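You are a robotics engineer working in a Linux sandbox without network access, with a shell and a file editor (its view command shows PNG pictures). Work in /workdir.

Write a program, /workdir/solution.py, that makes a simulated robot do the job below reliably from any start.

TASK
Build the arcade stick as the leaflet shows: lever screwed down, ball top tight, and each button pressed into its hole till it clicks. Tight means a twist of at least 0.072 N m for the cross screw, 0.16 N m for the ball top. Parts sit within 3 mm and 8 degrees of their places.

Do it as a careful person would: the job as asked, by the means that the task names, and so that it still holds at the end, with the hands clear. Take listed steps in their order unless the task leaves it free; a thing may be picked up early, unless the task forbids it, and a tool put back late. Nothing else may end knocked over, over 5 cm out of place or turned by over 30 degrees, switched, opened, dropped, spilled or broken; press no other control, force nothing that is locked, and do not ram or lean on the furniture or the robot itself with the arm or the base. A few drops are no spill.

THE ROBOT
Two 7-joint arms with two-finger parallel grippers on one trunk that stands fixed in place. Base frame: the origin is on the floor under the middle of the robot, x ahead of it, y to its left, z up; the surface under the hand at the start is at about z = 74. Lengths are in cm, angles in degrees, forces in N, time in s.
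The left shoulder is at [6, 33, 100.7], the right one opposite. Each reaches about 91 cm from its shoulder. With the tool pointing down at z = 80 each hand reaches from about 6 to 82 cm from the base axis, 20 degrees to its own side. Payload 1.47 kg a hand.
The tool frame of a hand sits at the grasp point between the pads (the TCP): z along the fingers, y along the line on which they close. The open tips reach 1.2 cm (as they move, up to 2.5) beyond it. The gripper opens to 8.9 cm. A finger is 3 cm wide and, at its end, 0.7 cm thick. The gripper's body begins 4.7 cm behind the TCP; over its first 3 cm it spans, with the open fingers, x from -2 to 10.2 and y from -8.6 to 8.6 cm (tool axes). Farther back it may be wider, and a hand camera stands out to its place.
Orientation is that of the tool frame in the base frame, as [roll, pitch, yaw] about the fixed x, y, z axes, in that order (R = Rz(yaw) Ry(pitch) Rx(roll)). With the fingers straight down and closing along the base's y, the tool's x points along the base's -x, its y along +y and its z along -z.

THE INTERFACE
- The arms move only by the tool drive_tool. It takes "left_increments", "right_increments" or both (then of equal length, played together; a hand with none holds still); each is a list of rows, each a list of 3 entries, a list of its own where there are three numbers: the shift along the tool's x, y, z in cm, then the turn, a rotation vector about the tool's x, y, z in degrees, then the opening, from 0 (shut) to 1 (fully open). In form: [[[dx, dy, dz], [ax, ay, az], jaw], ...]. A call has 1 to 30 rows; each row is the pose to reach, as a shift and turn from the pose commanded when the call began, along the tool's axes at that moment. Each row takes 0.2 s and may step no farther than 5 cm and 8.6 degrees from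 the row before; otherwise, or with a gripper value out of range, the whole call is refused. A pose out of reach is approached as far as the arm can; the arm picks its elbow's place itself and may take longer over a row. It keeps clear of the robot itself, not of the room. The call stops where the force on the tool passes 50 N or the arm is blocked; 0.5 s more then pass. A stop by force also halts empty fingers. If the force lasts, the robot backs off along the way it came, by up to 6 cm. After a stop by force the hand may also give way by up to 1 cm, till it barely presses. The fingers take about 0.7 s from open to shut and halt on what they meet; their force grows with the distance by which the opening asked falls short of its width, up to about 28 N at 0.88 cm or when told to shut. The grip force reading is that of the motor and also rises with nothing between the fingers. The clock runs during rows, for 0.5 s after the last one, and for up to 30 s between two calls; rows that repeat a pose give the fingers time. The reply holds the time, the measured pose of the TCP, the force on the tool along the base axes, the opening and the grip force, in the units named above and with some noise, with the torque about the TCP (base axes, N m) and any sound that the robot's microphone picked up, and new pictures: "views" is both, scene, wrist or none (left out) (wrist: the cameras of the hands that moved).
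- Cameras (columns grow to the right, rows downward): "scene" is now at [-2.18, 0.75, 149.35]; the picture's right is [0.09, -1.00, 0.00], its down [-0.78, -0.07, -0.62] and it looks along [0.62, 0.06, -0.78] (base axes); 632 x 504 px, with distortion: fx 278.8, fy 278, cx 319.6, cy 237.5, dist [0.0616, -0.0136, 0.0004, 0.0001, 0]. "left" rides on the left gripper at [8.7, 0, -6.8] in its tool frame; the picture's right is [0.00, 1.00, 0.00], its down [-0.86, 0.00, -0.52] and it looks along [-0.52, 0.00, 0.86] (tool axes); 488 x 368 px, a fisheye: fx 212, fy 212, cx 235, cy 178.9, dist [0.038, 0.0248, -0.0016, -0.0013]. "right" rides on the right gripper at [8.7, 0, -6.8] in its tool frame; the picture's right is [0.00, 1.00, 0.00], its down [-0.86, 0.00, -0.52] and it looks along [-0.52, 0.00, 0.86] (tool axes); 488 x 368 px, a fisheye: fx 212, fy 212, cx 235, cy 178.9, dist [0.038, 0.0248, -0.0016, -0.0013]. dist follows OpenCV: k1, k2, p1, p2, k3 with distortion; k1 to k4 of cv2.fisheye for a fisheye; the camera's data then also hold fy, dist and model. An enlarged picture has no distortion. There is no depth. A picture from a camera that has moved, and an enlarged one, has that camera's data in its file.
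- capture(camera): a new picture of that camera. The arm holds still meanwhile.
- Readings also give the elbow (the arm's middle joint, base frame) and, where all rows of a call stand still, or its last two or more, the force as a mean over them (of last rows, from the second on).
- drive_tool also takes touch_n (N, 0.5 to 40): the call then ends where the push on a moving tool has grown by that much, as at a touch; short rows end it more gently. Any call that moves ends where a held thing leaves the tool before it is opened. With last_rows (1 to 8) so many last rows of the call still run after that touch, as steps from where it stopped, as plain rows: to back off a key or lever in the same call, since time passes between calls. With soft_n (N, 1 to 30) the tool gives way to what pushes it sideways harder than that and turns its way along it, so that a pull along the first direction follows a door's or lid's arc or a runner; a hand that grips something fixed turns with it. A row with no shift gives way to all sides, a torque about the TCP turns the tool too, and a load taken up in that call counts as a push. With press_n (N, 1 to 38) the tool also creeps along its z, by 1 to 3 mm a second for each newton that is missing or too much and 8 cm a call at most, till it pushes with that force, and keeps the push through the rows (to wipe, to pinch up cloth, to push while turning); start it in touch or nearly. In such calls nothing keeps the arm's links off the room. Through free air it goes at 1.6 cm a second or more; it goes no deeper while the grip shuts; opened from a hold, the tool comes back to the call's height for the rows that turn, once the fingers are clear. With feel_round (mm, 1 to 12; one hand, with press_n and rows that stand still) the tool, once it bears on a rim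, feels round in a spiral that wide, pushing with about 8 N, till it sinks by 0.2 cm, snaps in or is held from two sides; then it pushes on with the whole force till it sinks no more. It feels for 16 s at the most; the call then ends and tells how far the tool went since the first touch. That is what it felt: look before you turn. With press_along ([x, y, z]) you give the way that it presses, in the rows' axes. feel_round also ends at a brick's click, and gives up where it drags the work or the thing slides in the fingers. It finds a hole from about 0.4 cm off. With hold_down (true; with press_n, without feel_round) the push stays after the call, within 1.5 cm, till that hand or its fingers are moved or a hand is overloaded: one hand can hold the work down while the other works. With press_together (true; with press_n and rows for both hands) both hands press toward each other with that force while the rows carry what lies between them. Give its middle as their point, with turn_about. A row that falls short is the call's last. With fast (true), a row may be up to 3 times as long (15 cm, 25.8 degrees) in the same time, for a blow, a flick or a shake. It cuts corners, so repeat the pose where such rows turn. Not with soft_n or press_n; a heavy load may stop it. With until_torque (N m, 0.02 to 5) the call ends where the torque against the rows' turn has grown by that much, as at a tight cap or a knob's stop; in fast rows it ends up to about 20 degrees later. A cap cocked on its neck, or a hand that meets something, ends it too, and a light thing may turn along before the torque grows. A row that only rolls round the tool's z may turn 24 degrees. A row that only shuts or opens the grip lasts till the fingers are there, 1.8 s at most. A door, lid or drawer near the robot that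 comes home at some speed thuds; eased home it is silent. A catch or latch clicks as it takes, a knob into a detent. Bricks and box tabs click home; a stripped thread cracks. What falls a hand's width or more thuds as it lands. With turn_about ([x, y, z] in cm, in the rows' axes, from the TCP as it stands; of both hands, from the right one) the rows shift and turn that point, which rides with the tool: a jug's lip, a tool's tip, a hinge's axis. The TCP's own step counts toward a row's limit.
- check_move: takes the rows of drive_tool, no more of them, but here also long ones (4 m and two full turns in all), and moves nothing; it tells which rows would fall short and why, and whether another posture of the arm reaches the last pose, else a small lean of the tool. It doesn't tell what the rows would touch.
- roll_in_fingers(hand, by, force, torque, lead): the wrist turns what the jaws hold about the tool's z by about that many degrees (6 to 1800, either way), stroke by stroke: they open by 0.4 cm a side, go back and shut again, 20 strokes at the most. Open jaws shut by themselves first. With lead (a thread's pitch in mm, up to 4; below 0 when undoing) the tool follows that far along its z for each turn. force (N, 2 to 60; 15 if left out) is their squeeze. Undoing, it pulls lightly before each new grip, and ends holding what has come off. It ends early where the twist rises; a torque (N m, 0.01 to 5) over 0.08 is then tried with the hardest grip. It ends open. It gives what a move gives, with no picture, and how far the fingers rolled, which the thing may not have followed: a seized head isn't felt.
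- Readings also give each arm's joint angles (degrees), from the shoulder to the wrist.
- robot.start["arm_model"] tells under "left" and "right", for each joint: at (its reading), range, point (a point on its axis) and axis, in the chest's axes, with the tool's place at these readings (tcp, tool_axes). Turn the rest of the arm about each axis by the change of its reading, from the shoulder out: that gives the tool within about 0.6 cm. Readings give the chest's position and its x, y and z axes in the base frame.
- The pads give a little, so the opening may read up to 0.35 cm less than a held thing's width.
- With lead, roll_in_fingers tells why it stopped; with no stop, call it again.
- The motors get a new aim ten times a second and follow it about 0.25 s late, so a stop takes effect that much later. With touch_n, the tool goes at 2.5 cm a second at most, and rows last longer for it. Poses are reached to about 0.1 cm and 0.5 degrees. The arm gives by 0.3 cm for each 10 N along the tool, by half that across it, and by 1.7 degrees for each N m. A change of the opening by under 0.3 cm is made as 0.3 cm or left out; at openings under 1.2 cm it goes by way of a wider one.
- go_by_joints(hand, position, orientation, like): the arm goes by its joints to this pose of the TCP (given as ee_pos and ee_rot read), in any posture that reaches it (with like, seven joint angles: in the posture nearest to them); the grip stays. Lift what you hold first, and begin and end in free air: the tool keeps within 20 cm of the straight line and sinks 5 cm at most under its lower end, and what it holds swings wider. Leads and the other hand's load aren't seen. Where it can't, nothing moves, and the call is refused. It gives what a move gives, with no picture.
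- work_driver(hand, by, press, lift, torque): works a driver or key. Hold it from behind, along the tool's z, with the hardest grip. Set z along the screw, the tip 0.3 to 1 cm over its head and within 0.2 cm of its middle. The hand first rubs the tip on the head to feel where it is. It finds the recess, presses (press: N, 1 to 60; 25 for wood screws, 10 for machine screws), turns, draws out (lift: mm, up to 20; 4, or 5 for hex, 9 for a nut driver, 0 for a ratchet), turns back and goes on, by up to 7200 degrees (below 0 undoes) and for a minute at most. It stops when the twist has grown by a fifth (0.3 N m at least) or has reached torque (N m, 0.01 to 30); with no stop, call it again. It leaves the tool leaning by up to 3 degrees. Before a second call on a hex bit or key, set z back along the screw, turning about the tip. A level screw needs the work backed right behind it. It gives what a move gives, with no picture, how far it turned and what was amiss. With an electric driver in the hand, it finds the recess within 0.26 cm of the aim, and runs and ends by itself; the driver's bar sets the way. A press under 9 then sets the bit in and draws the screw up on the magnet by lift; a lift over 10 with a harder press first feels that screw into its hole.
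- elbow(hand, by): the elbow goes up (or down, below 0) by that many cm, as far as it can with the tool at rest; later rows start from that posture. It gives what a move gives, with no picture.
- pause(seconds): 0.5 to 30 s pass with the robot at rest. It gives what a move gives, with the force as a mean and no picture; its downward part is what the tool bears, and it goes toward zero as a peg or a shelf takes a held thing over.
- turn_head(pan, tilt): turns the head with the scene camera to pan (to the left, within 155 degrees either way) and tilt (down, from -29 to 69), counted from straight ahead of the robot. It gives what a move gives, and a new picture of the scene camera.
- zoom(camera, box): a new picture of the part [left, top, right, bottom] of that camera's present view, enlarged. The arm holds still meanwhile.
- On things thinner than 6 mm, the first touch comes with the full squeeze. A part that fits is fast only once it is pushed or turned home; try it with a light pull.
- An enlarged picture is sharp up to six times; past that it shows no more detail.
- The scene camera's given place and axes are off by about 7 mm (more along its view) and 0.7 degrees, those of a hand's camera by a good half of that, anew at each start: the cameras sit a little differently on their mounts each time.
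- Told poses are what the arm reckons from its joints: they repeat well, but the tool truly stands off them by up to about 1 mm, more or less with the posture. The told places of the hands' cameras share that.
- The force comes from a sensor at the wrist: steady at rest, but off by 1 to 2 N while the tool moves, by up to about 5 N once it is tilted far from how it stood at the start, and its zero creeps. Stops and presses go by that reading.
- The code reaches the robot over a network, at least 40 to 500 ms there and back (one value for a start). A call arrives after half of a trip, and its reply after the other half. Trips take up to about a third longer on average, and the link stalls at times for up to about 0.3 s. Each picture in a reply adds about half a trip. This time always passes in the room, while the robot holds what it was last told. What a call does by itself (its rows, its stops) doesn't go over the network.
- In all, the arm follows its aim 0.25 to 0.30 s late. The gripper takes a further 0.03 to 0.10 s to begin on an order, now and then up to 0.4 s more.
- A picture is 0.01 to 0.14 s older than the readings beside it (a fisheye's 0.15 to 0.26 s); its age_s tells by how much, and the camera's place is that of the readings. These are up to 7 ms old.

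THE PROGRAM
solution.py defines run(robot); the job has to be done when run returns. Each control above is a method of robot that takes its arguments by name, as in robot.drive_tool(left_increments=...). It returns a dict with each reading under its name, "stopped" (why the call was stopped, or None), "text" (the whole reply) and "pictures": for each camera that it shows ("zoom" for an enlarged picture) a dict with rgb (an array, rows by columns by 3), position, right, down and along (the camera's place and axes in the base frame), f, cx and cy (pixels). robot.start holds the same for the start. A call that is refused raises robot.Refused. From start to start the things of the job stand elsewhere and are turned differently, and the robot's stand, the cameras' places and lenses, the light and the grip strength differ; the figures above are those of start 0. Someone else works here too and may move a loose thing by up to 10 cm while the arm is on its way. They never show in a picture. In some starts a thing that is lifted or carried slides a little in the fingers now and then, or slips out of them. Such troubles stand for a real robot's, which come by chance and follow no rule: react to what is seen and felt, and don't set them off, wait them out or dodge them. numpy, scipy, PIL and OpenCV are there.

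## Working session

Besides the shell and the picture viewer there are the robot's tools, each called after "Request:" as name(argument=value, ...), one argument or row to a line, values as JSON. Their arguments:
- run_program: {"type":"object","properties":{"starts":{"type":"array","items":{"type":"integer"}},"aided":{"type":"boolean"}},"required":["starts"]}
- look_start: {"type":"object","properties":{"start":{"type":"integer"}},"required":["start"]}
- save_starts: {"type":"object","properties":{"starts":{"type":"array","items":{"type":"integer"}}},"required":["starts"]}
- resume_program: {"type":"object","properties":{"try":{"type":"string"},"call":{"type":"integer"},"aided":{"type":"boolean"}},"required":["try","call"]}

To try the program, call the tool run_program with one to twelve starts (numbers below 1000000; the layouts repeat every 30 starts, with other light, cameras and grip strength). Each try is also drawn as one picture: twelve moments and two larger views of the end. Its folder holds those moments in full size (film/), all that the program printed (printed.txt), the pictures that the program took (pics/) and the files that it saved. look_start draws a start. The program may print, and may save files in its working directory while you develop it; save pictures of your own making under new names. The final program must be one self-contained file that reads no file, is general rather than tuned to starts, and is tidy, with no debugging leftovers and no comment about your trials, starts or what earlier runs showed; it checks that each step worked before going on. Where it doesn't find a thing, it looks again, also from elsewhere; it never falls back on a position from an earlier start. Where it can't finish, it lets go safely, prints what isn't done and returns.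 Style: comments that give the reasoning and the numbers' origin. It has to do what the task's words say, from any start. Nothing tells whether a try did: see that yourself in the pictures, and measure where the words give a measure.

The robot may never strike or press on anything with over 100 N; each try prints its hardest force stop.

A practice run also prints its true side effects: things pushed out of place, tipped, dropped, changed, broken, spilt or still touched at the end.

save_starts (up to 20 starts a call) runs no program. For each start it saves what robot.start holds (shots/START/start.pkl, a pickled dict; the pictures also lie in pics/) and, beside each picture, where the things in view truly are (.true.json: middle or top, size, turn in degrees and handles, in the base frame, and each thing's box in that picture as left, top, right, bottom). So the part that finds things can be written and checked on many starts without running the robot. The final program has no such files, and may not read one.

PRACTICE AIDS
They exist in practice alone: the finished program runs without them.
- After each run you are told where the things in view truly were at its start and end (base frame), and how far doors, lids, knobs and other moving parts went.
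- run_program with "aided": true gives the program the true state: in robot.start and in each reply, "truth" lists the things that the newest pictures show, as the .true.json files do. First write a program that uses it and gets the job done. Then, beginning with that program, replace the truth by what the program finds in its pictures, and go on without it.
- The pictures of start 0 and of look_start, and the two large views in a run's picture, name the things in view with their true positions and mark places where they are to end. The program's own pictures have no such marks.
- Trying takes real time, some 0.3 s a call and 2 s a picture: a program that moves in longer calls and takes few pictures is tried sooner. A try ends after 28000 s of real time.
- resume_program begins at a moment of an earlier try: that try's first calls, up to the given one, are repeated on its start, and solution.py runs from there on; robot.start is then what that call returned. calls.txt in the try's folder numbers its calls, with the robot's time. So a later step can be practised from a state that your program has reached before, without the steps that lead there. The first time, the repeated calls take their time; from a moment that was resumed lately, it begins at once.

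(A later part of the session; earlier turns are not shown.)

```bash
cd /workdir/dev && cat p4_find.py; cat fake.py; cat mkworlds.py
```

```text
# ---------------------------------------------------------------- finding things on the table

class Kind:
    """How one kind of thing looks from above, and what room it takes.

    As it is first found, its frame lies at height `z`. `flat` is its clearest outline, which lies
    in one level plane; `probe` are points in that plane that have its `colour`. It looks the same
    again when turned by `period` degrees (0 for a round thing). Upright it fills `prisms` (x, y, top,
    length, width, radius); carried or tipped over it lies within `spheres` (x, y, z, radius). A loose
    part can lie in each of `rests`, given as {tilt: height of its frame}; the first is how it is needed.
    """

    def __init__(self, solid, z, flat, probe, colour, period, prisms, spheres=NOTHING, rests=()):
        self.solid, self.z, self.flat, self.probe = solid, z, flat, probe[:, 0]
        self.colour, self.period, self.prisms, self.spheres = np.array(colour), period, prisms, np.array(spheres)
        self.size, self.rests = np.linalg.norm(flat[:, 0, :2], axis=1).max(), dict(rests)
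        self.middle = flat[0, 0, 2] * UP
        self.centre = self.spheres[:, :3].mean(0) if len(spheres) else self.middle

    def nearest_rest(self, axes):
        return min(self.rests, key=lambda tilt: abs(tilt - tilt_of(axes)), default=0)

    def resting(self, floor, yaw, tilt):
        """Its pose when it lies on the point `floor`."""
        axes = tipped(yaw, tilt)
        return floor + self.rests[tilt] * UP - axes @ self.centre * [1, 1, 0], axes

    def blocks(self, origin, axes):
        if axes[2, 2] < 0.9:
            centres = origin + self.spheres[:, :3] @ axes.T
            return [Block(centre, centre[2] + radius, radius=radius) for centre, radius in zip(centres, self.spheres[:, 3])]
        return [Block(origin + axes @ [x, y, 0], origin[2] + top, length, width, bearing(axes[:, 0]), radius)
                for x, y, top, length, width, radius in self.prisms]


def ring(z, radius, count=24):
    return circle(z * UP, radius, count=count)


def button_kind(name, colour):
    hole = BUTTON_HOLES[name][1]
    flat = np.vstack([ring(3.0, hole + 0.145), ring(3.0, hole - 0.25)])
    return Kind(button_solid(hole), TABLE, flat, ring(3.0, 0.6, 8), colour, 0,
                [(0, 0, BUTTON_HEIGHT, 0, 0, hole + FLANGE_BEYOND)], [(0, 0, z, hole + 0.2) for z in (1.0, 2.2)],
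                {0: 0, 85: hole - 0.05, 180: BUTTON_HEIGHT})


def wooden_kind(length, width, top, colour, extras):
    flat = rectangle(top * UP, length, width, np.eye(3), 16)
    probe = rectangle(top * UP, length - 1.5, width - 1.2, np.eye(3), 4)
    return Kind(Solid(lines=flat), TABLE, flat, probe, colour, 180, [(0, 0, top, length, width, 0)] + extras)


# Colours are logarithms of ratios to the table's: brightness, red over green, blue over green.
BUTTON_COLOURS = dict(white=(0.45, 0.02, -0.02), grey=(-0.1, 0, 0), red=(-0.45, 1.05, 0.02),
                      yellow=(0, 0.16, -1.1), green=(-0.3, -0.6, -0.5), blue=(-0.25, -0.4, 0.5),
                      orange=(-0.15, 0.55, -0.72), pink=(0.24, 0.42, 0.17))
BLOCK_HEIGHT, RACK_HEIGHT, RACK_PEGS = 7.0, 1.6, (-6, -1.4)
SCREWS = ('first screw', 'second screw')
KINDS = {
    'case': Kind(case_solid(), CASE_TOP, case_solid().lines[::2], circle(SQUARE_HOLE, 4.5, count=8), (0.38, 0.04, -0.2),
                 360, [(0, 0, 0, CASE_LENGTH, CASE_WIDTH, 0)]),
    'driver': Kind(driver_solid(DRIVER_TOP, DRIVER_CROSS, DRIVER_SIDES, DRIVER_CHIN), DRIVER_TIP,
                   np.vstack([DRIVER_TOP, DRIVER_CROSS]), ring(21.8, 1.3, 8), (-0.42, -0.63, -0.43), 90,
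                   [(0, 0, DRIVER_LENGTH, DRIVER_SIDE, DRIVER_SIDE, 0), (0, 0, 11, 1.2, 6.8, 0)],
                   [(0, 0, z, 0.6) for z in (0.5, 2, 3.5, 5, 6.5)] + [(0, 0, 8.5, 1.6), (0, 0, 11.5, 3.5), (0, 0, 15, 3)]),
    'block': wooden_kind(10.5, 7, BLOCK_HEIGHT, (-0.16, 0.18, -0.35), []),
    'rack': wooden_kind(16, 5, RACK_HEIGHT, (-0.05, 0.15, -0.22), [(x, 0, 3.3, 0, 0, 0.5) for x in RACK_PEGS]),
    'washer': Kind(WASHER, WASHER_TOP, ring(0, WASHER_RADIUS), ring(0, 1.2, 8), (-0.75, 0, 0), 0,
                   [(0, 0, 0, 0, 0, WASHER_RADIUS)], [(*point, 0.6) for point in ring(-0.1, 1.35, 8)[:, 0]], {0: 0.2}),
    'lever': Kind(LEVER, TABLE, np.vstack([PLATE_OUTLINE, ring(PLATE_TOP, 0.9, 16)]), ring(PLATE_TOP, 0.7, 8),
                  (-0.65, 0, 0), 180, [(0, 0, PLATE_TOP, PLATE_WIDTH, PLATE_LENGTH, 0), (0, 0, LEVER_HEIGHT, 0, 0, 0.5)],
                  [(0, 0, 1.7, 2.5), (0, 0, 6.4, 1.1)] + [(x, y, 3.1, 1.4) for x in (-1.2, 1.2) for y in (-3.4, 3.4)],
                  {0: 0}),
    **{name: button_kind(name, colour) for name, colour in BUTTON_COLOURS.items()},
    'ball': Kind(Ball, TABLE + 1.66, ring(0, BALL_RADIUS + 0.05), ring(0, 1.1, 8), (-0.62, 1.2, 0.04), 0,
                 [(0, 0, BALL_RADIUS, 0, 0, BALL_RADIUS)], [(0, 0, 0, BALL_RADIUS)], dict.fromkeys(range(0, 181, 5), 1.66)),
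    **{name: Kind(SCREW, TABLE + 0.45, ring(-0.48, 1.0), ring(0, 0.1), (0, 0, 0), 360,
                  [(0, 0, 0.45, 0, 0, HEAD_RADIUS)], [(0, 0, 0.1, 0.55), (0, 0, -0.9, 0.55)], {80: 0.45, 180: 0.42})
       for name in SCREWS}}


def tints(view):
    """Each pixel's colour against the table's, which fills most of any wide view."""
    logs = np.log(view.rgb + 10)
    red, green, blue = np.moveaxis(logs - np.median(logs[::8, ::8], (0, 1)), 2, 0)
    return np.dstack([(red + green + blue) / 3, red - green, blue - green]).astype(np.float32)


def likeness(tint, colour):
    """How well tints match a colour, from 0 to 1. Gloss takes up to two fifths off a colour's strength."""
    spread = np.r_[0.18, 0.1, 0.1] + 0.25 * np.abs([min(colour[0], 0), colour[1], colour[2]])
    return np.exp(-0.5 * (((tint - colour) / spread) ** 2).sum(-1)).astype(np.float32)


def uncovered(view, blocks, margin):
    """A picture that is 1 where none of these blocks, grown by `margin`, is in the way, else 0."""
    free = np.ones(view.rgb.shape[:2], np.float32)
    for block in blocks:
        out = circle(np.zeros(3), 1.0, count=16)[:, 0, :2]
        rim = block.centre[:2] + (np.sign(out) * block.half + out * (block.radius + margin)) @ block.axes.T
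        corners = np.vstack([np.c_[rim, np.full(len(rim), TABLE)], np.c_[rim + block.lean, np.full(len(rim), block.top + margin)]])
        if ((corners - view.eye) @ view.axes[:, 2]).min() > 1:
            cv2.fillConvexPoly(free, cv2.convexHull(view.project(corners).astype(np.int32)), 0)
    return free


# The part of the table that the arms can work on.
WORK_LOW, WORK_HIGH = np.array([24.0, -68.0]), np.array([98.0, 68.0])


def level_grid(view, z, grain, low, high):
    """Points of a level plane, between `low` and `high`, as far as the view may show them."""
    rows, columns = view.rgb.shape[:2]
    corners = view.on_plane([(0, 0), (columns, 0), (0, rows), (columns, rows)], z)[:, :2]
    low, high = np.maximum(low, corners.min(0)), np.minimum(high, corners.max(0))
    x, y = np.meshgrid(*(np.arange(a, b, grain) for a, b in zip(low, high)), indexing='ij')
    return np.dstack([x, y, np.full_like(x, z)])


def sweep(view, kind, others, low, high):
    """Slides and turns a kind's flat outline over a view. Returns the three best poses, as (origin, axes)."""
    grain = 0.15 if kind.size < 3 else 0.3
    points = level_grid(view, kind.z + kind.flat[0, 0, 2], grain, low - kind.size, high + kind.size)
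    if min(points.shape[:2]) < 8:
        return []
    pixels = view.project(points)
    free = view.colours(pixels, uncovered(view, others, 0)) * view.shows(pixels)
    border = math.ceil(kind.size / grain) + 1
    edges = np.pad(edge_maps(view.colours(pixels), 1.0) * free, ((0, 0), (border, border), (border, border)))
    alike = np.pad(likeness(view.colours(pixels, tints(view)), kind.colour) * free, border)
    rows, columns = free.shape

    def mean_at(images, offsets):
        starts = np.round(offsets[:, :2] / grain).astype(int) + border
        return sum(image[r:r + rows, c:c + columns] for image, (r, c) in zip(images, starts)) / len(starts)

    yaws = np.arange(0, max(kind.period, 1), 2 * math.degrees(grain / kind.size))
    best, best_yaw = np.zeros(free.shape), np.zeros(free.shape)
    for yaw in yaws:
        axes = turn(yaw * UP)
        flat = kind.flat @ axes.T
        ways = np.round(np.arctan2(-flat[:, 1, 1], flat[:, 1, 0]) * EDGE_WAYS / np.pi).astype(int) % EDGE_WAYS
        score = mean_at([edges[way] for way in ways], flat[:, 0]) * np.sqrt(mean_at([alike] * len(kind.probe), kind.probe @ axes.T))
        best_yaw[score > best] = yaw
        best = np.maximum(best, score)
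    best *= ((points[..., :2] >= low) & (points[..., :2] <= high)).all(-1)
    poses = []
    while len(poses) < 3 and best.max() > 0.08:
        peak = np.unravel_index(best.argmax(), best.shape)
        poses.append((at_height(points[peak], kind.z), turn(best_yaw[peak] * UP)))
        best[np.linalg.norm(points - points[peak], axis=2) < 2.5] = 0
    return poses


def sightings(views, kind, others, low=WORK_LOW, high=WORK_HIGH):
    """Where the views may show a thing of this kind: (score, origin, axes), best first."""
    found = []
    for view in views:
        tint = tints(view)
        for origin, axes in sweep(view, kind, others, low, high):
            turns = (-4, -2, -1, 0, 1, 2, 4) if kind.period else (0,)
            score, origin, axes = search(view, kind.solid, [(origin, turn(a * UP) @ axes) for a in turns], 0.6, 0.1)
            origin, axes, share = settle([view], kind.solid, origin, axes, 0.2 * LEVEL, [UP] if kind.period else [], (0.15,))
            colours = view.colours(view.project(origin + kind.probe @ axes.T)[None], tint)
            found.append((score * share * math.sqrt(likeness(colours, kind.colour).mean()), origin, axes))
    return sorted(found, key=lambda item: -item[0])


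# The leaflet is an A3 sheet that leans back by 27 degrees. Its frame lies in the middle of its lower edge.
LEAFLET_AXES = turn([63, 0, 0])
LEAFLET = Solid(lines=rectangle(14.85 * LEAFLET_AXES[:, 1], 42, 29.7, LEAFLET_AXES, 24), rising=-1)


class LeafletBlock(Block):
    """The room that the leaflet takes: its front leans back, and its stand reaches 20 behind the lower edge."""

    def __init__(self, origin, axes, margin):
        self.slope = LEAFLET_AXES[1:, 1]
        super().__init__(origin + 10 * axes[:, 1], TABLE + 29.7 * self.slope[1], 42, 20, bearing(axes[:, 0]), margin)
        self.lean = 29.7 * self.slope[0] * axes[:2, 1]

    def distance(self, points):
        along, behind = np.moveaxis((points[..., :2] - self.centre[:2]) @ self.axes, -1, 0)
        ahead = (points[..., 2] - TABLE) * self.slope[0] - (behind + self.half[1]) * self.slope[1]
        return np.maximum(super().distance(points),
                          np.hypot(np.maximum(ahead, 0), np.maximum(np.abs(along) - self.half[0], 0)) - self.radius)


def find_leaflet(overview, views):
    """The leaflet's pose: roughly from the head camera, which sees all of it, then from the hands' views."""
    poses = [(np.array([x, y, TABLE]), turn(yaw * UP))
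             for x in range(72, 100, 8) for y in range(-40, 41, 8) for yaw in range(-120, -59, 3)]
    _, origin, axes = search(overview, LEAFLET, poses, 4, 0.4)
    origin, axes, _ = settle([overview], LEAFLET, origin, axes, LEVEL, [2 * UP], (0.8, 0.4))
    poses = [(origin, turn(a * UP) @ axes) for a in (-1, 0, 1)]
    _, place, turned = max((search(view, LEAFLET, poses, 3, 0.15) for view in views), key=lambda item: item[0])
    # The hands see its lower edge only, which tells how far off it stands but not how far to the side.
    return settle(views, LEAFLET, origin + (place - origin) @ axes[:, 1] * axes[:, 1], turned,
                  2 * LEVEL, [2 * UP], (2.5, 1.0, 0.5))[:2]


def specks(views, kind, blocks, floor, near):
    """Places where a thing of this kind, however it lies, may stand out from a bare level surface.

    The clearest come first, and among them those close to any of the places `near`.
    """
    found, size = [], 1.0 if kind.solid is SCREW else 2.5
    for view in views:
        points = level_grid(view, floor + 0.35 * size, 0.1 * size, WORK_LOW, WORK_HIGH)
        if min(points.shape[:2]) < 30:
            continue
        pixels = view.project(points)
        tint = view.colours(pixels, tints(view))
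        free = view.colours(pixels, uncovered(view, blocks, 0.45)) * view.shows(pixels, 6)
        # A median over three times the size keeps shadows and edges, and wipes the thing out.
        plain = (cv2.medianBlur(np.clip(128 + 100 * tint, 0, 255).astype(np.uint8), 31).astype(np.float32) - 128) / 100
        odd = np.abs(tint - plain)[..., 0] if kind.solid is SCREW else np.linalg.norm(tint - plain, axis=2)
        alike = 1 if kind.solid is SCREW else likeness(tint, kind.colour)      # a screw only mirrors other things
        strength = cv2.GaussianBlur(odd * alike * free, (0, 0), 3.5)
        bare = (odd * alike < 0.1) & ((np.abs(tint) < [0.5, 0.08, 0.08]).all(2) | (floor > TABLE))
        round_about = np.round(circle(np.zeros(3), 16, count=16)[:, 0, :2]).astype(int)
        for peak in np.argwhere((strength == ndimage.maximum_filter(strength, 15)) & (strength > 0.03)):
            rows, columns = np.clip(peak + round_about, 0, np.array(free.shape) - 1).T
            line = strength[rows, columns].reshape(2, -1).min(0).max()     # an edge goes on to both sides
            merit, place = (strength[tuple(peak)] - line) * bare[rows, columns].mean() ** (2 / size), points[tuple(peak)]
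            if merit > 0.06 / size and not behind_hand(view, place + ring(0, size, 8)[:, 0]).any():
                found.append((merit / (10 + min((level_gap(place, other) for other in near), default=0)), place))
    return [place for _, place in sorted(found, key=lambda item: -item[0])]


def screw_matches(view, poses):
    """For each pose of a screw, how well its silhouette matches a close view, and its origin where that is best.

    A screw mirrors the table, so its edges are faint; but it is full of fine detail, and the table has none.
    """
    place = poses[0][0]
    scale, light = view.scale(place), np.log(view.rgb.mean(2) + 25)
    fine, coarse = (cv2.GaussianBlur(light, (0, 0), size * scale) for size in (0.02, 0.06))
    detail = cv2.GaussianBlur(np.abs(fine - coarse), (0, 0), 0.05 * scale)
    shrink = 25 / scale         # 25 pixels to the cm are enough
    busy = cv2.resize(detail / (detail + 0.012), None, fx=shrink, fy=shrink, interpolation=cv2.INTER_AREA)
    rims = [np.vstack([ring(z, radius + 0.08, 16)[:, 0] for z in (bottom - 0.08, top + 0.08)])
            for bottom, top, radius in SCREW.cylinders]
    for origin, axes in poses:
        middle = origin + axes @ KINDS[SCREWS[0]].centre
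        pattern = np.zeros((71, 71), np.float32)
        for rim in rims:
            pixels = 35 + shrink * (view.project(origin + rim @ axes.T) - view.project(middle))
            cv2.fillConvexPoly(pattern, cv2.convexHull(np.round(pixels).astype(np.int32)), 1)
        scores = cv2.matchTemplate(cv2.copyMakeBorder(busy, *[15] * 4, cv2.BORDER_REPLICATE),
                                   cv2.GaussianBlur(pattern, (0, 0), 1), cv2.TM_CCOEFF_NORMED)
        _, score, _, corner = cv2.minMaxLoc(scores)
        yield score, origin + view.on_plane((np.add(corner, 35 - 15) + 0.5) / shrink - 0.5, middle[2]) - middle, axes


def driver_by_cross(view, origin, axes, across):
    """The origin of a held driver that may have slid: where the arms of its cross are lighter than the gaps."""
    star = np.array([(0.55 if angle % 90 else 0.4) * heading(angle) + DRIVER_LENGTH * UP for angle in range(0, 360, 45)])
    places = origin + np.array([aside * across + up * UP for aside in (-0.08, 0, 0.08) for up in np.arange(-2.5, 1.5, 0.03)])
    red = view.colours(view.project(places[:, None] + star @ axes.T))[..., 0]
    return places[(red[:, ::2].min(1) - red[:, 1::2].max(1)).argmax()]


def ball_axes(looks):
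    """How the ball lies, from views of it with its middle in each. If no hole shows, that must be underneath."""
    axes = np.array([tipped(yaw, tilt) for tilt in range(30, 180, 3)
                     for yaw in np.arange(0, 360, 3 / math.sin(math.radians(tilt)))])
    inside, around = (np.einsum('nab,kb->nka', axes, ring(-BALL_FLAT, radius, 8)[:, 0]) for radius in (0.17, 0.55))
    darkness, weights = [], []
    for view, middle in looks:
        dark, light = (np.log(view.colours(view.project(middle + points))[..., 0] + 10) for points in (inside, around))
        darkness.append(np.percentile(light, 25, axis=1) - dark.mean(1))
        # A view counts by how squarely it would face the hole.
        weights.append(np.clip((unit(middle + inside[:, 0] - view.eye) * axes[:, :, 2]).sum(1) - 0.2, 0, 0.5))
    score = (np.array(darkness) * weights).sum(0) / (np.sum(weights, 0) + 0.05)
    return axes[score.argmax()] if score.max() > 0.22 else np.eye(3)      # the hole gives 0.4 or more, gloss under 0.1
from lib import *
class FakeRobot:
    Refused=KeyError
    def check_move(s,**k): return dict(text="")
    def __init__(s,run):
        st=pickle.load(open(sorted(glob.glob(f'/workdir/runs/{run}*/s[0-9]*.pkl'))[0],'rb'))
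        s.start=pickle.load(open(sorted(glob.glob('/workdir/shots/*/start.pkl'))[0],'rb')); s.start.update(st['start'])
def bench_at(run,step):
    st=pickle.load(open(glob.glob(f'/workdir/runs/{run}*/s{step:02d}.pkl')[0],'rb')); b=Bench(FakeRobot(run))
    b.placed=st['placed']
    for n,p in st['poses'].items(): b.put(n,*p)
    d=st['room']['leaflet'][0]; A=turn(bearing(d['axes'][:,0])*UP); b.room['leaflet']=[LeafletBlock(at_height(d['centre']-10*A[:,1],TABLE),A,.4)]; return b
def blocks(ds):
    out=[]
    for d in ds: x=Block.__new__(Block); x.lean=np.zeros(2); x.__dict__.update(d); out.append(x)
    return out
def setpose(h,p,A,j=None):
    h.position,h.axes=p,A; h.joints=h.arm.upright_postures(p[None],A[None])[0][0] if j is None else j
def why(h,position,axes):
    posture=h.arm.upright_postures(position[None],axes[None])[0][0]; goal=h.arm.polar(position,axes,posture[6])
    print('from',h.arm.polar(h.position,h.axes,h.joints[6]),'to',goal,posture)
    for corners in h.routes(goal):
        path=h.sample(corners); P,A=h.arm.poses(path[None]); j=h.joints[None]; msg='ok'
        width,load=(h.width,h.held.spheres()) if h.held else (h.opening,NOTHING); low=(99,)
        for k in range(len(path)):
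            j,short=h.arm.solve(j,P[:,k],A[:,k],3)
            if short[0]>=(1.5 if abs(j[0,5])<15 else .3) or not ((j>h.arm.low+1)&(j<h.arm.high-1)).all(): msg=f'IK at {k} short {short[0]:.2f} {j[0].round()}'; break
            low=min(low,(round(float(np.minimum(*h.clearances(j,np.vstack([hand_spheres(width),load])))[0]),1),k))
        else:
            if h.arm.strained(j)[0]: msg=f'strained {j[0].round()}'
        print('  ',len(path),corners[2,1:3].round(),msg,low)
from fake import *
import ds
W={}; LT=pickle.load(open('leaflets.pkl','rb'))
for s in ds.STARTS:
    D,T,SC,ERR=pickle.load(open(glob.glob(f'/workdir/runs/02[34]_start{s}/data.pkl')[0],'rb'))
    if 'arcade stick leaflet' in T: LT.setdefault(s%30,T['arcade stick leaflet'])
    P={}
    for n in ds.NAMES:
        x=ds.truth(T,n); P[n]=at_height(x['centre'],KINDS[n].z),turn(x['yaw']*UP)
    x=T['electric cross screwdriver']; P['driver']=at_height(x['centre'],DRIVER_TIP),turn(x['yaw']*UP)
    sc=list(SC.values()) if isinstance(SC,dict) else SC
    for n,x in zip(SCREWS,sc): P[n]=KINDS[n].resting(at_height(x['centre'],TABLE),x['yaw']+180,80)
    W[s%30]=P
    if s%30 not in LT:
        vs=[mkview(d) for t,h,d in D if not h]; o,A=find_leaflet(vs[-1],ds.load(s)[0]); LT[s%30]=dict(centre=o+9.4*A[:,1],yaw=bearing(A[:,0])); print(s,[t for t,h,d in D if not h],LT[s%30])
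for f in sorted(glob.glob('/workdir/runs/0[23]*/s01.pkl')):
    st=pickle.load(open(f,'rb')); k=int(f.split('start')[1].split('/')[0])%30
    if len(st['poses'])==len(KINDS) and not st['placed']: W[k]=st['poses']
for k,P in W.items():
    x=LT[k]; A=turn(x['yaw']*UP); P['leaflet']=at_height(x['centre'],TABLE)-9.4*A[:,1],A
print(len(W),{k:len(P) for k,P in W.items() if len(P)!=len(KINDS)+1})
pickle.dump(W,open('worlds.pkl','wb'))
```

```bash
cd /workdir/dev && sed -n 1,140p p2_view.py; cat lib.py; cat dev.sh; cat mk.sh; cat r.sh
```

```text
# ---------------------------------------------------------------- pictures

class View:
    """An enlarged picture (these have no distortion), with its camera's true place.

    `error` is how the camera sits on its mount: a turn and a shift along the camera's told axes.
    """

    def __init__(self, picture, error):
        self.rgb = picture['rgb'].astype(np.float32)
        self.told_eye = np.array(picture['position'], float)
        told = np.array([picture['right'], picture['down'], picture['along']], float).T
        self.told_axes = Rotation.from_matrix(told).as_matrix()
        self.f, self.centre = picture['f'], np.array([picture['cx'], picture['cy']])
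        self.floor = 0.0        # what lies under this height is inside something, and can't be seen
        self.correct(error)

    def correct(self, error):
        self.axes = self.told_axes @ turn(error[:3])
        self.eye = self.told_eye + self.told_axes @ error[3:]

    def project(self, points):
        local = (points - self.eye) @ self.axes
        return self.centre + self.f * local[..., :2] / np.maximum(local[..., 2:], 1e-3)

    def rays(self, pixels):
        flat = (np.asarray(pixels, float) - self.centre) / self.f
        return unit(np.concatenate([flat, np.ones_like(flat[..., :1])], -1) @ self.axes.T)

    def on_plane(self, pixels, z):
        rays = self.rays(pixels)
        return self.eye + rays * (z - self.eye[2]) / np.minimum(rays[..., 2:], -1e-3)

    def scale(self, point):
        """Pixels per cm at a point."""
        return self.f / ((point - self.eye) @ self.axes[:, 2])

    def shows(self, pixels, border=2):
        size = np.array(self.rgb.shape[1::-1])
        return ((pixels >= border) & (pixels <= size - 1 - border)).all(-1)

    def colours(self, pixels, image=None):
        """The picture's values at these pixels (an array of any shape), interpolated."""
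        image = self.rgb if image is None else image
        grid = pixels.astype(np.float32).reshape(-1, *pixels.shape[-2:])
        values = cv2.remap(image, grid[..., 0], grid[..., 1], cv2.INTER_LINEAR, borderMode=cv2.BORDER_REPLICATE)
        return values.reshape(*pixels.shape[:-1], *image.shape[2:])


class Camera:
    """Takes enlarged pictures of places in the room."""

    def __init__(self, robot, name, hand=None):
        self.robot, self.name, self.hand = robot, name, hand
        self.error = np.zeros(6)
        self.lens = robot.start['pictures'][name]
        self.place = self.lens['position'], np.array([self.lens[k] for k in ('right', 'down', 'along')]).T
        if hand:
            self.mount = hand.to_tool(self.place[0]), hand.axes.T @ self.place[1]

    def eyes(self, positions, axes):
        """Where a hand's camera is at these poses of the tool."""
        return positions + axes @ self.mount[0]

    def pixels(self, points):
        """Where points lie in the whole, distorted picture."""
        eye, axes = (self.hand.to_base(self.mount[0]), self.hand.axes @ self.mount[1]) if self.hand else self.place
        x, y, z = ((points - eye - axes @ self.error[3:]) @ axes @ turn(self.error[:3])).T
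        k, off_axis = self.lens['dist'], np.hypot(x, y) + 1e-9
        if self.lens['model'] == 'fisheye':
            angle = np.arctan2(off_axis, z)
            radius = angle * (1 + sum(k[i] * angle ** (2 * i + 2) for i in range(4)))
        else:
            radius = off_axis / z
            radius = radius * (1 + k[0] * radius ** 2 + k[1] * radius ** 4)
        return np.c_[self.lens['cx'] + self.lens['f'] * radius * x / off_axis,
                     self.lens['cy'] + self.lens['fy'] * radius * y / off_axis]

    def look(self, point, radius):
        """A picture that takes in `radius` round a point."""
        if self.hand:
            # Hand pictures are up to 0.26 s old, so the arm has to have been still for that long.
            self.hand.read(self.robot.pause(seconds=0.5))
        middle, *rim = self.pixels(np.vstack([point, point + radius * np.eye(3)]))
        size = np.array(self.lens['rgb'].shape[1::-1])
        half = np.clip(np.linalg.norm(rim - middle, axis=1).max(), 28, 130 if self.hand else 200)    # 28: enlarged six times
        middle = np.clip(middle, half, size - half)
        reply = self.robot.zoom(camera=self.name, box=np.r_[middle - half, middle + half].tolist())
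        view = View(reply['pictures']['zoom'], self.error)
        view.tool = self.hand and (self.hand.position, self.hand.axes, self.hand.width)
        view.load = self.hand.held.spheres() if self.hand and self.hand.held else NOTHING
        return view


# ---------------------------------------------------------------- fitting outlines to pictures

def circle(centre, radius, axes=np.eye(3), count=36):
    """Points of a circle about the z of `axes`, each with its tangent: an array (count, 2, 3)."""
    angles = (np.arange(count) + 0.5) * 2 * np.pi / count
    out = np.c_[np.cos(angles), np.sin(angles)] @ axes[:, :2].T
    return np.stack([centre + radius * out, np.cross(axes[:, 2], out)], 1)


def segment(start, end, count):
    """Points of a straight edge with their tangents, keeping off the corners."""
    share = np.linspace(0.1, 0.9, count)[:, None]
    return np.stack([start + share * (end - start), np.tile(unit(end - start), (count, 1))], 1)


def rectangle(centre, length, width, axes, count):
    corners = centre + (np.array([(1, -1), (1, 1), (-1, 1), (-1, -1), (1, -1)]) * [length / 2, width / 2]) @ axes[:, :2].T
    return np.vstack([segment(a, b, count) for a, b in zip(corners[:-1], corners[1:])])


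def edge_normals(view, outline):
    """Pixels of an outline, and the normals that point out of it (seen from above, if it is level)."""
    pixels = view.project(outline[:, 0])
    along = unit(view.project(outline[:, 0] + 0.01 * outline[:, 1]) - pixels)
    return pixels, np.c_[-along[:, 1], along[:, 0]]


def find_edges(view, outline, reach, rising=0):
    """For each point of an outline, the picture's best edge within `reach` pixels across it.

    `rising` is 1 where the picture must get lighter along the normal, -1 darker, 0 if either may be.
    Returns the edges' pixels, the normals, and the edges' strengths (grey levels per pixel).
    """
    pixels, normals = edge_normals(view, outline)
    reach = int(math.ceil(reach))
    across = np.arange(-reach - 4, reach + 5)
    spots = pixels[:, None] + across[:, None] * normals[:, None]
    along = normals[:, None, ::-1] * [1.5, -1.5]
    profile = np.mean([view.colours(spots + k * along) for k in (-1, 0, 1)], 0)
    slope = ndimage.gaussian_filter1d(profile, 1.2, axis=1, order=1, mode='nearest')
    rising = np.broadcast_to(rising, len(outline))[:, None]
    strength = np.where(rising == 0, np.sqrt((slope ** 2).mean(2)), rising * slope.mean(2))
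    peak = (strength >= np.roll(strength, 1, 1)) & (strength > np.roll(strength, -1, 1)) & (np.abs(across) <= reach)
    # The root keeps a strong edge nearby from outbidding a fair one in the right place.
import pickle, sys, glob, os
_src=''.join(open('/workdir/dev/'+f).read() for f in sorted(os.listdir('/workdir/dev')) if f[0]=='p' and f[1].isdigit() and f.endswith('.py'))
exec(compile(_src,'parts','exec'))
from mont import mont
np.set_printoptions(precision=3,suppress=True,linewidth=170)
def draw(view,outline,seen=None,im=None,col=(0,255,0)):
    im=np.ascontiguousarray(view.rgb.astype(np.uint8)[:,:,::-1]) if im is None else im
    u=view.project(outline[:,0] if outline.ndim==3 else outline)
    for k,p in enumerate(u):
        if np.abs(p).max()<5000 and (seen is None or seen[k]): cv2.circle(im,tuple(np.round(p*16).astype(int)),12,col,-1,cv2.LINE_AA,4)
    return im
def loadview(f):
    d,*rest=pickle.load(open(f,'rb')); return (mkview(d),*rest)
def mkview(d):
    v=View.__new__(View); v.floor=0; v.__dict__.update(d); v.rgb=v.rgb.astype(np.float32); v.load=d.get('load',NOTHING); return v
def bgr(v): return np.ascontiguousarray(np.clip(v.rgb,0,255).astype(np.uint8)[:,:,::-1])
def grid(ims,cols,h,out):
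    ims=[cv2.resize(i,(round(i.shape[1]*h/i.shape[0]),h),interpolation=cv2.INTER_AREA) for i in ims]
    w=max(i.shape[1] for i in ims); rows=-(-len(ims)//cols); o=np.zeros((rows*h,cols*w,3),np.uint8)
    for k,i in enumerate(ims): o[k//cols*h:k//cols*h+h,k%cols*w:k%cols*w+i.shape[1]]=i
    cv2.imwrite(out,o)
#!/bin/bash
# dev.sh [run_dir step [stop]] -> solution.py with instrumentation; prints the call to resume from
cd /workdir/dev; cat p?_*.py t_dev.py > /workdir/solution.py
if [ -n "$1" ]; then python3 - "$@" <<'P'
import sys,pickle,base64,glob
d=glob.glob(f'/workdir/runs/{sys.argv[1]}*')[0]; k=int(sys.argv[2]); b=open(f'{d}/s{k:02d}.pkl','rb').read()
open('/workdir/solution.py','a').write(f"import base64\nRESUME=({k},pickle.loads(base64.b64decode({base64.b64encode(b)!r})))\nSTOP_AT={sys.argv[3] if len(sys.argv)>3 else 99}\n")
print(d,'call',pickle.loads(b)['calls'])
P
fi
[ -f extra.py ] && cat extra.py >> /workdir/solution.py
python3 undef.py /workdir/solution.py; echo built
#!/bin/bash
cd /workdir/dev; cat "$@" > /workdir/solution.py; python3 -m py_compile /workdir/solution.py && echo ok
#!/bin/bash
# run a snippet from stdin with lib loaded
cd /workdir/dev; (echo "from lib import *"; cat) > _snip.py; python3 _snip.py
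```

```bash
cd /workdir/dev && cat t_dev.py; cat sum.py; cat ed.py
```

```text
# ================= dev instrumentation (never in the final file)
import sys, pickle, time, traceback, os, functools
np.set_printoptions(precision=2, suppress=True, linewidth=170)
TRUTH = {}; DEV = dict(n=0, calls=0, bench=None, clock=0, last=None, t0=time.time())
TN = {'case':'arcade stick case','block':'tool block','rack':'screw holder','washer':'dust washer','lever':'joystick lever','ball':'ball top','driver':'electric cross screwdriver',**{n:n+' push button' for n in BUTTON_HOLES}}
TC = {'case':(0.15,0,-2.6),'block':(0,0,3.5),'rack':(0,0,1.65),'washer':(0,0,-.1),'lever':(0,0,3.7),'ball':(0,0,0),'driver':(0,0,15.3),**{n:(0,0,1.57) for n in BUTTON_HOLES},**{n:(0,0,-.48) for n in SCREWS}}
def note(reply):
    t = reply.get('truth') or []
    t = t['things'] if isinstance(t, dict) else t
    for x in t:
        if x['name'] != 'cross screw': TRUTH[x['name']] = x
    if t: TRUTH['screws'] = [x for x in t if x['name'] == 'cross screw'] or TRUTH.get('screws', [])
    DEV['clock'] = reply.get('clock', DEV['clock'])
    return reply
def err(name, o, A):
    c = o + A @ TC[name]
    x = min(TRUTH.get('screws', []), key=lambda s: np.linalg.norm(c - s['centre']), default=None) if name in SCREWS else TRUTH.get(TN[name])
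    if not x: return f'at {c}'
    s = f"err {c - x['centre']} tilt {math.degrees(math.acos(min(1, A[2,2]))):.1f}/{x.get('tilt')}"
    if name == 'driver' and 'electric cross screwdriver shaft' in TRUTH and level_gap(TRUTH['electric cross screwdriver shaft']['pivot'], x['centre']) < 2: s += f" tip {o - TRUTH['electric cross screwdriver shaft']['pivot']}"
    if KINDS[name].period and name not in SCREWS: s += f" yaw {wrap(bearing(A[:,0]) - x['yaw'], KINDS[name].period):.1f}"
    return s
_print = print
def log(*a):
    with open('log.txt', 'a') as f: _print(f"[{DEV['calls']} {DEV['clock']:.0f}s]", *a, file=f)
def print(*a):
    log(*a); text = ' '.join(map(str, a)); _print(text[:90] if 'Traceback' not in text else text[-500:])
    if text.startswith('Setback'):
        if sys.exc_info()[0] not in (None, Failed): log(traceback.format_exc())
        DEV['setbacks'] = DEV.get('setbacks', 0) + 1
        if DEV['setbacks'] >= MOST_SETBACKS: raise SystemExit
MOST_SETBACKS = 4
class Spy:
    def __init__(self, robot): self._r = robot; self.start = robot.start; self.Refused = robot.Refused
    def __getattr__(self, k):
        f = getattr(self._r, k)
        def g(**kw):
            try: r = note(f(**kw))
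            except self.Refused as e: log('REFUSED', k, e, kw if k == 'go_by_joints' else '', [h.joints for h in DEV['bench'].hands]); raise
            DEV['calls'] += 1
            st = r.get('stopped')
            if 'out of reach' in r['text'] or 'fall short' in r['text']: log(' short', k, [l for l in r['text'].split('\n') if 'out of reach' in l or 'fall short' in l][0][-150:])
            if k == 'go_by_joints' and min(h.position[0] for h in DEV['bench'].hands if h.name == kw['hand']) > 31: log(' joints from afar', kw['hand'])
            if k in ('work_driver', 'roll_in_fingers'): log(k, '|', st, '|', r.get('heard'), r.get('turned'), '|', [l for l in r['text'].split('\n') if not l.startswith(('clock','left_','right_','chest','head','heard','stopped','turned'))])
            elif 'feel_round' in kw: log('  feel', [l for l in r['text'].split('\n') if 'first touch' in l], str(st)[28:70])
            elif r.get('heard') or (st and 'as much as was asked' not in st): log('!!', k, st, r.get('heard'))
            return r
        return g
_settle = settle
def settle(views, solid, origin, axes, *a, **k):
    r = _settle(views, solid, origin, axes, *a, **k); DEV['last'] = (views, solid, r, origin); return r
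def mark(tag):
    views, solid, (o, A, q), o0 = DEV['last']
    for v in views[:2]:
        im = np.ascontiguousarray(v.rgb.astype(np.uint8)[:, :, ::-1]); out, seen, _ = solid.outline(o, A, v, True)
        for p in v.project(out[seen, 0]):
            if np.abs(p).max() < 5000: cv2.circle(im, tuple(np.round(p * 16).astype(int)), 14, (0, 255, 0), -1, cv2.LINE_AA, 4)
        DEV['n'] += 1; name = f"{DEV['n']:03d}_{tag.replace(' ', '')}"
        cv2.imwrite(f'm{name}.jpg', im)
        d = dict(v.__dict__); d['rgb'] = d['rgb'].astype(np.uint8)
        pickle.dump((d, o, A, o0, dict(TRUTH)), open(f'v{name}.pkl', 'wb'))
    return f"#{DEV['n']} q {q:.2f}"
def after(owner, fname, fn):
    f = getattr(owner, fname) if owner else globals()[fname]
    @functools.wraps(f)
    def g(*a, **k):
        r = None
        try:
            r = f(*a, **k); return r
        finally:
            try: fn(r, *a, **k)
            except Exception as e: print('log error', fname, repr(e))
    setattr(owner, fname, g) if owner else globals().__setitem__(fname, g)
after(Bench, 'sight', lambda r, b, h, n, *a, **k: log(' sight', h.name[0], n, mark('sight_' + n), err(n, *DEV['last'][2][:2])))
after(Bench, 'sight_held', lambda r, b, h: log(' held', h.held.name, mark('held_' + h.held.name), 'hold', h.held.origin + h.held.axes @ h.held.grip.point, 'z', h.held.axes[:, 2], err(h.held.name, *DEV['last'][2][:2])))
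after(Bench, 'seen_seated', lambda r, b, h, n: log(' seat', n, r, 'h', round(DEV['last'][2][0][2] - b.seat(n)[0][2], 2), mark('seat_' + n), err(n, *DEV['last'][2][:2])))
after(Bench, 'inspect', lambda r, b, n, p, *a, **k: log(' inspect', n, p, r, mark('inspect_' + n), err(n, *DEV['last'][2][:2])))
after(Bench, 'circle_ball', lambda r, b: log(' circle', r, err('ball', *b.poses['ball']), round(bearing(b.poses['ball'][1][:, 2]))))
def _surveyed(r, b):
    bad = []
    for n in KINDS:
        x = TRUTH.get(TN.get(n))
        if n not in b.poses: bad.append(n + ' MISSING')
        elif x and level_gap(b.poses[n][0], x['centre']) > .7: bad.append(n + ' ' + err(n, *b.poses[n]))
    log(' survey', bad)
after(Bench, 'survey', _surveyed)
after(None, 'close_on', lambda r, b, n, g, h, lean, k: log(' grip', n, h.name[0], 'lean', lean, 'reach', round(level_gap(h.position, h.arm.shoulder)), 'w', h.width, 'at', h.position))
after(None, 'plan_slide', lambda r, b: log(' slide', r))
after(None, 'set_down', lambda r, b, h, t: log(' set down', h.position))
after(Hand, 'lower', lambda r, h, p, A, **k: (r or h.held) and log('  lower', 'touch' if r else 'free', 'off', h.position - p, 'F', h.force))
def _rested(r, h):
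    if not r:
        log(' REST FAILED', h.name, h.joints, h.position)
        pickle.dump((h.name, h.joints, h.position, h.axes, h.width, h.opening, {k: [b.__dict__ for b in v] for k, v in h.room.items()}), open(f"rest{DEV['calls']}.pkl", 'wb'))
after(Hand, 'rest', _rested)
after(Hand, 'travel', lambda r, h, p, A: r and abs(h.joints[4] - h.arm.upright_postures(p[None], A[None])[0][0][4]) > 90 and log(' flipped', h.name, h.joints, h.arm.polar(p, A).round()))
_persist = persist
def persist(bench, step, *a):
    DEV['bench'] = bench
    log('STEP', step.__name__, *a, f"(real {time.time() - DEV['t0']:.0f})")
    state = dict(poses=bench.poses, room={k: [b.__dict__ for b in v] for k, v in bench.room.items() if k == 'leaflet'}, placed=bench.placed, surveys=bench.surveys, green=bench.green_side, calls=DEV['calls'],
                 hands=[(h.opening, h.camera.error, h.camera.mount, h.held and (h.held.name, h.held.origin, h.held.axes)) for h in bench.hands],
                 start={k: v for k, v in bench.robot.start.items() if k in ('arm_model', 'chest position')},
                 lens={k: {a: (b if a != 'rgb' else np.zeros(b.shape[:2] + (0,))) for a, b in p.items()} for k, p in bench.robot.start['pictures'].items()})
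    DEV['step'] = DEV.get('step', -1) + 1
    pickle.dump(state, open(f"s{DEV['step']:02d}.pkl", 'wb'))
    if DEV['step'] < RESUME[0]: return
    if DEV['step'] >= STOP_AT: raise SystemExit
    return _persist(bench, step, *a)
RESUME = (0, None); STOP_AT = 99
_run = run; _init = Bench.__init__
def _revive(self, robot):
    st = RESUME[1]
    if st:
        now = robot.pause(seconds=.5); robot.start = {**now, **st['start'], 'pictures': st['lens']}; DEV['calls'] = st['calls'] + 1
    _init(self, robot)
    if st:
        self.placed, self.surveys, self.green_side = st['placed'], st['surveys'], st.get('green', np.array([1., 0, 0]))
        for n, p in st['poses'].items(): self.put(n, *p)
        d = st['room']['leaflet'][0]; A = turn(bearing(d['axes'][:, 0]) * UP)
        self.room['leaflet'] = [LeafletBlock(at_height(d['centre'] - 10 * A[:, 1], TABLE), A, 0.4)]
        for h, (op, e, m, held) in zip(self.hands, st['hands']):
            h.opening, h.camera.error, h.camera.mount = op, e, m
            h.held = held and Held(held[0], FITTING_GRIPS[held[0]], *held[1:], 0)
Bench.__init__ = _revive
def run(robot):
    note(robot.start)
    try: _run(Spy(robot))
    except SystemExit: pass
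    except Exception: print(traceback.format_exc())
    log('END', f"real {time.time() - DEV['t0']:.0f}")
import sys,glob,re,collections
import numpy as np
Q=collections.defaultdict(list); 
for d in sorted(glob.glob(f'/workdir/runs/{sys.argv[1]}*')):
    L=open(d+'/log.txt').read().split('\n'); out=[]; step=''; tries=0
    def flush():
        if tries>2 or (tries>1 and 'drive' in step): out.append(f'{step}x{tries}')
    for l in L:
        m=re.search(r'STEP (\S+) ?(.*?) ?\(real',l)
        if m: flush(); step=m[1]+(':'+m[2].split()[0] if m[2] else ''); tries=-1 if 'set_screw_in' in l else 0
        if ' held ' in l and '#' in l: tries+=1
        m=re.search(r'\] +(sight [lr]|held|seat|inspect) ((?:first |second )?\w+) .*?#\d+ q (\S+)',l)
        if m:
            n=m[2]; n='screw' if 'screw' in n or n in('first','second') else 'button' if n.split()[0] in 'white grey red yellow green blue orange pink'.split() else n
            Q[m[1].split()[0]+' '+n].append(float(m[3]))
        if re.search(r'Setback|REFUSED|REST FAILED|Traceback|Not done|is built|MISSING|survey \[.[a-z]',l) or ('!!' in l and 'None snap' not in l): flush(); tries=0; out.append('\n   '+l[:150])
    print(d.split('/')[-1],L[-2],' '.join(out))
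if len(sys.argv)>2:
    for k,v in sorted(Q.items()): print(f'{k}: n{len(v)} {np.sort(v)[:3]} med {np.median(v):.2f}',end=' | ')
def sub(f,a,b,n=1):
    s=open(f).read(); assert s.count(a)>=1,(f,a); open(f,'w').write(s.replace(a,b) if n==0 else s.replace(a,b,n))
def between(f,a,b,new):
    s=open(f).read(); i=s.index(a); j=s.index(b,i) if b else len(s); open(f,'w').write(s[:i]+new+s[j:])
```

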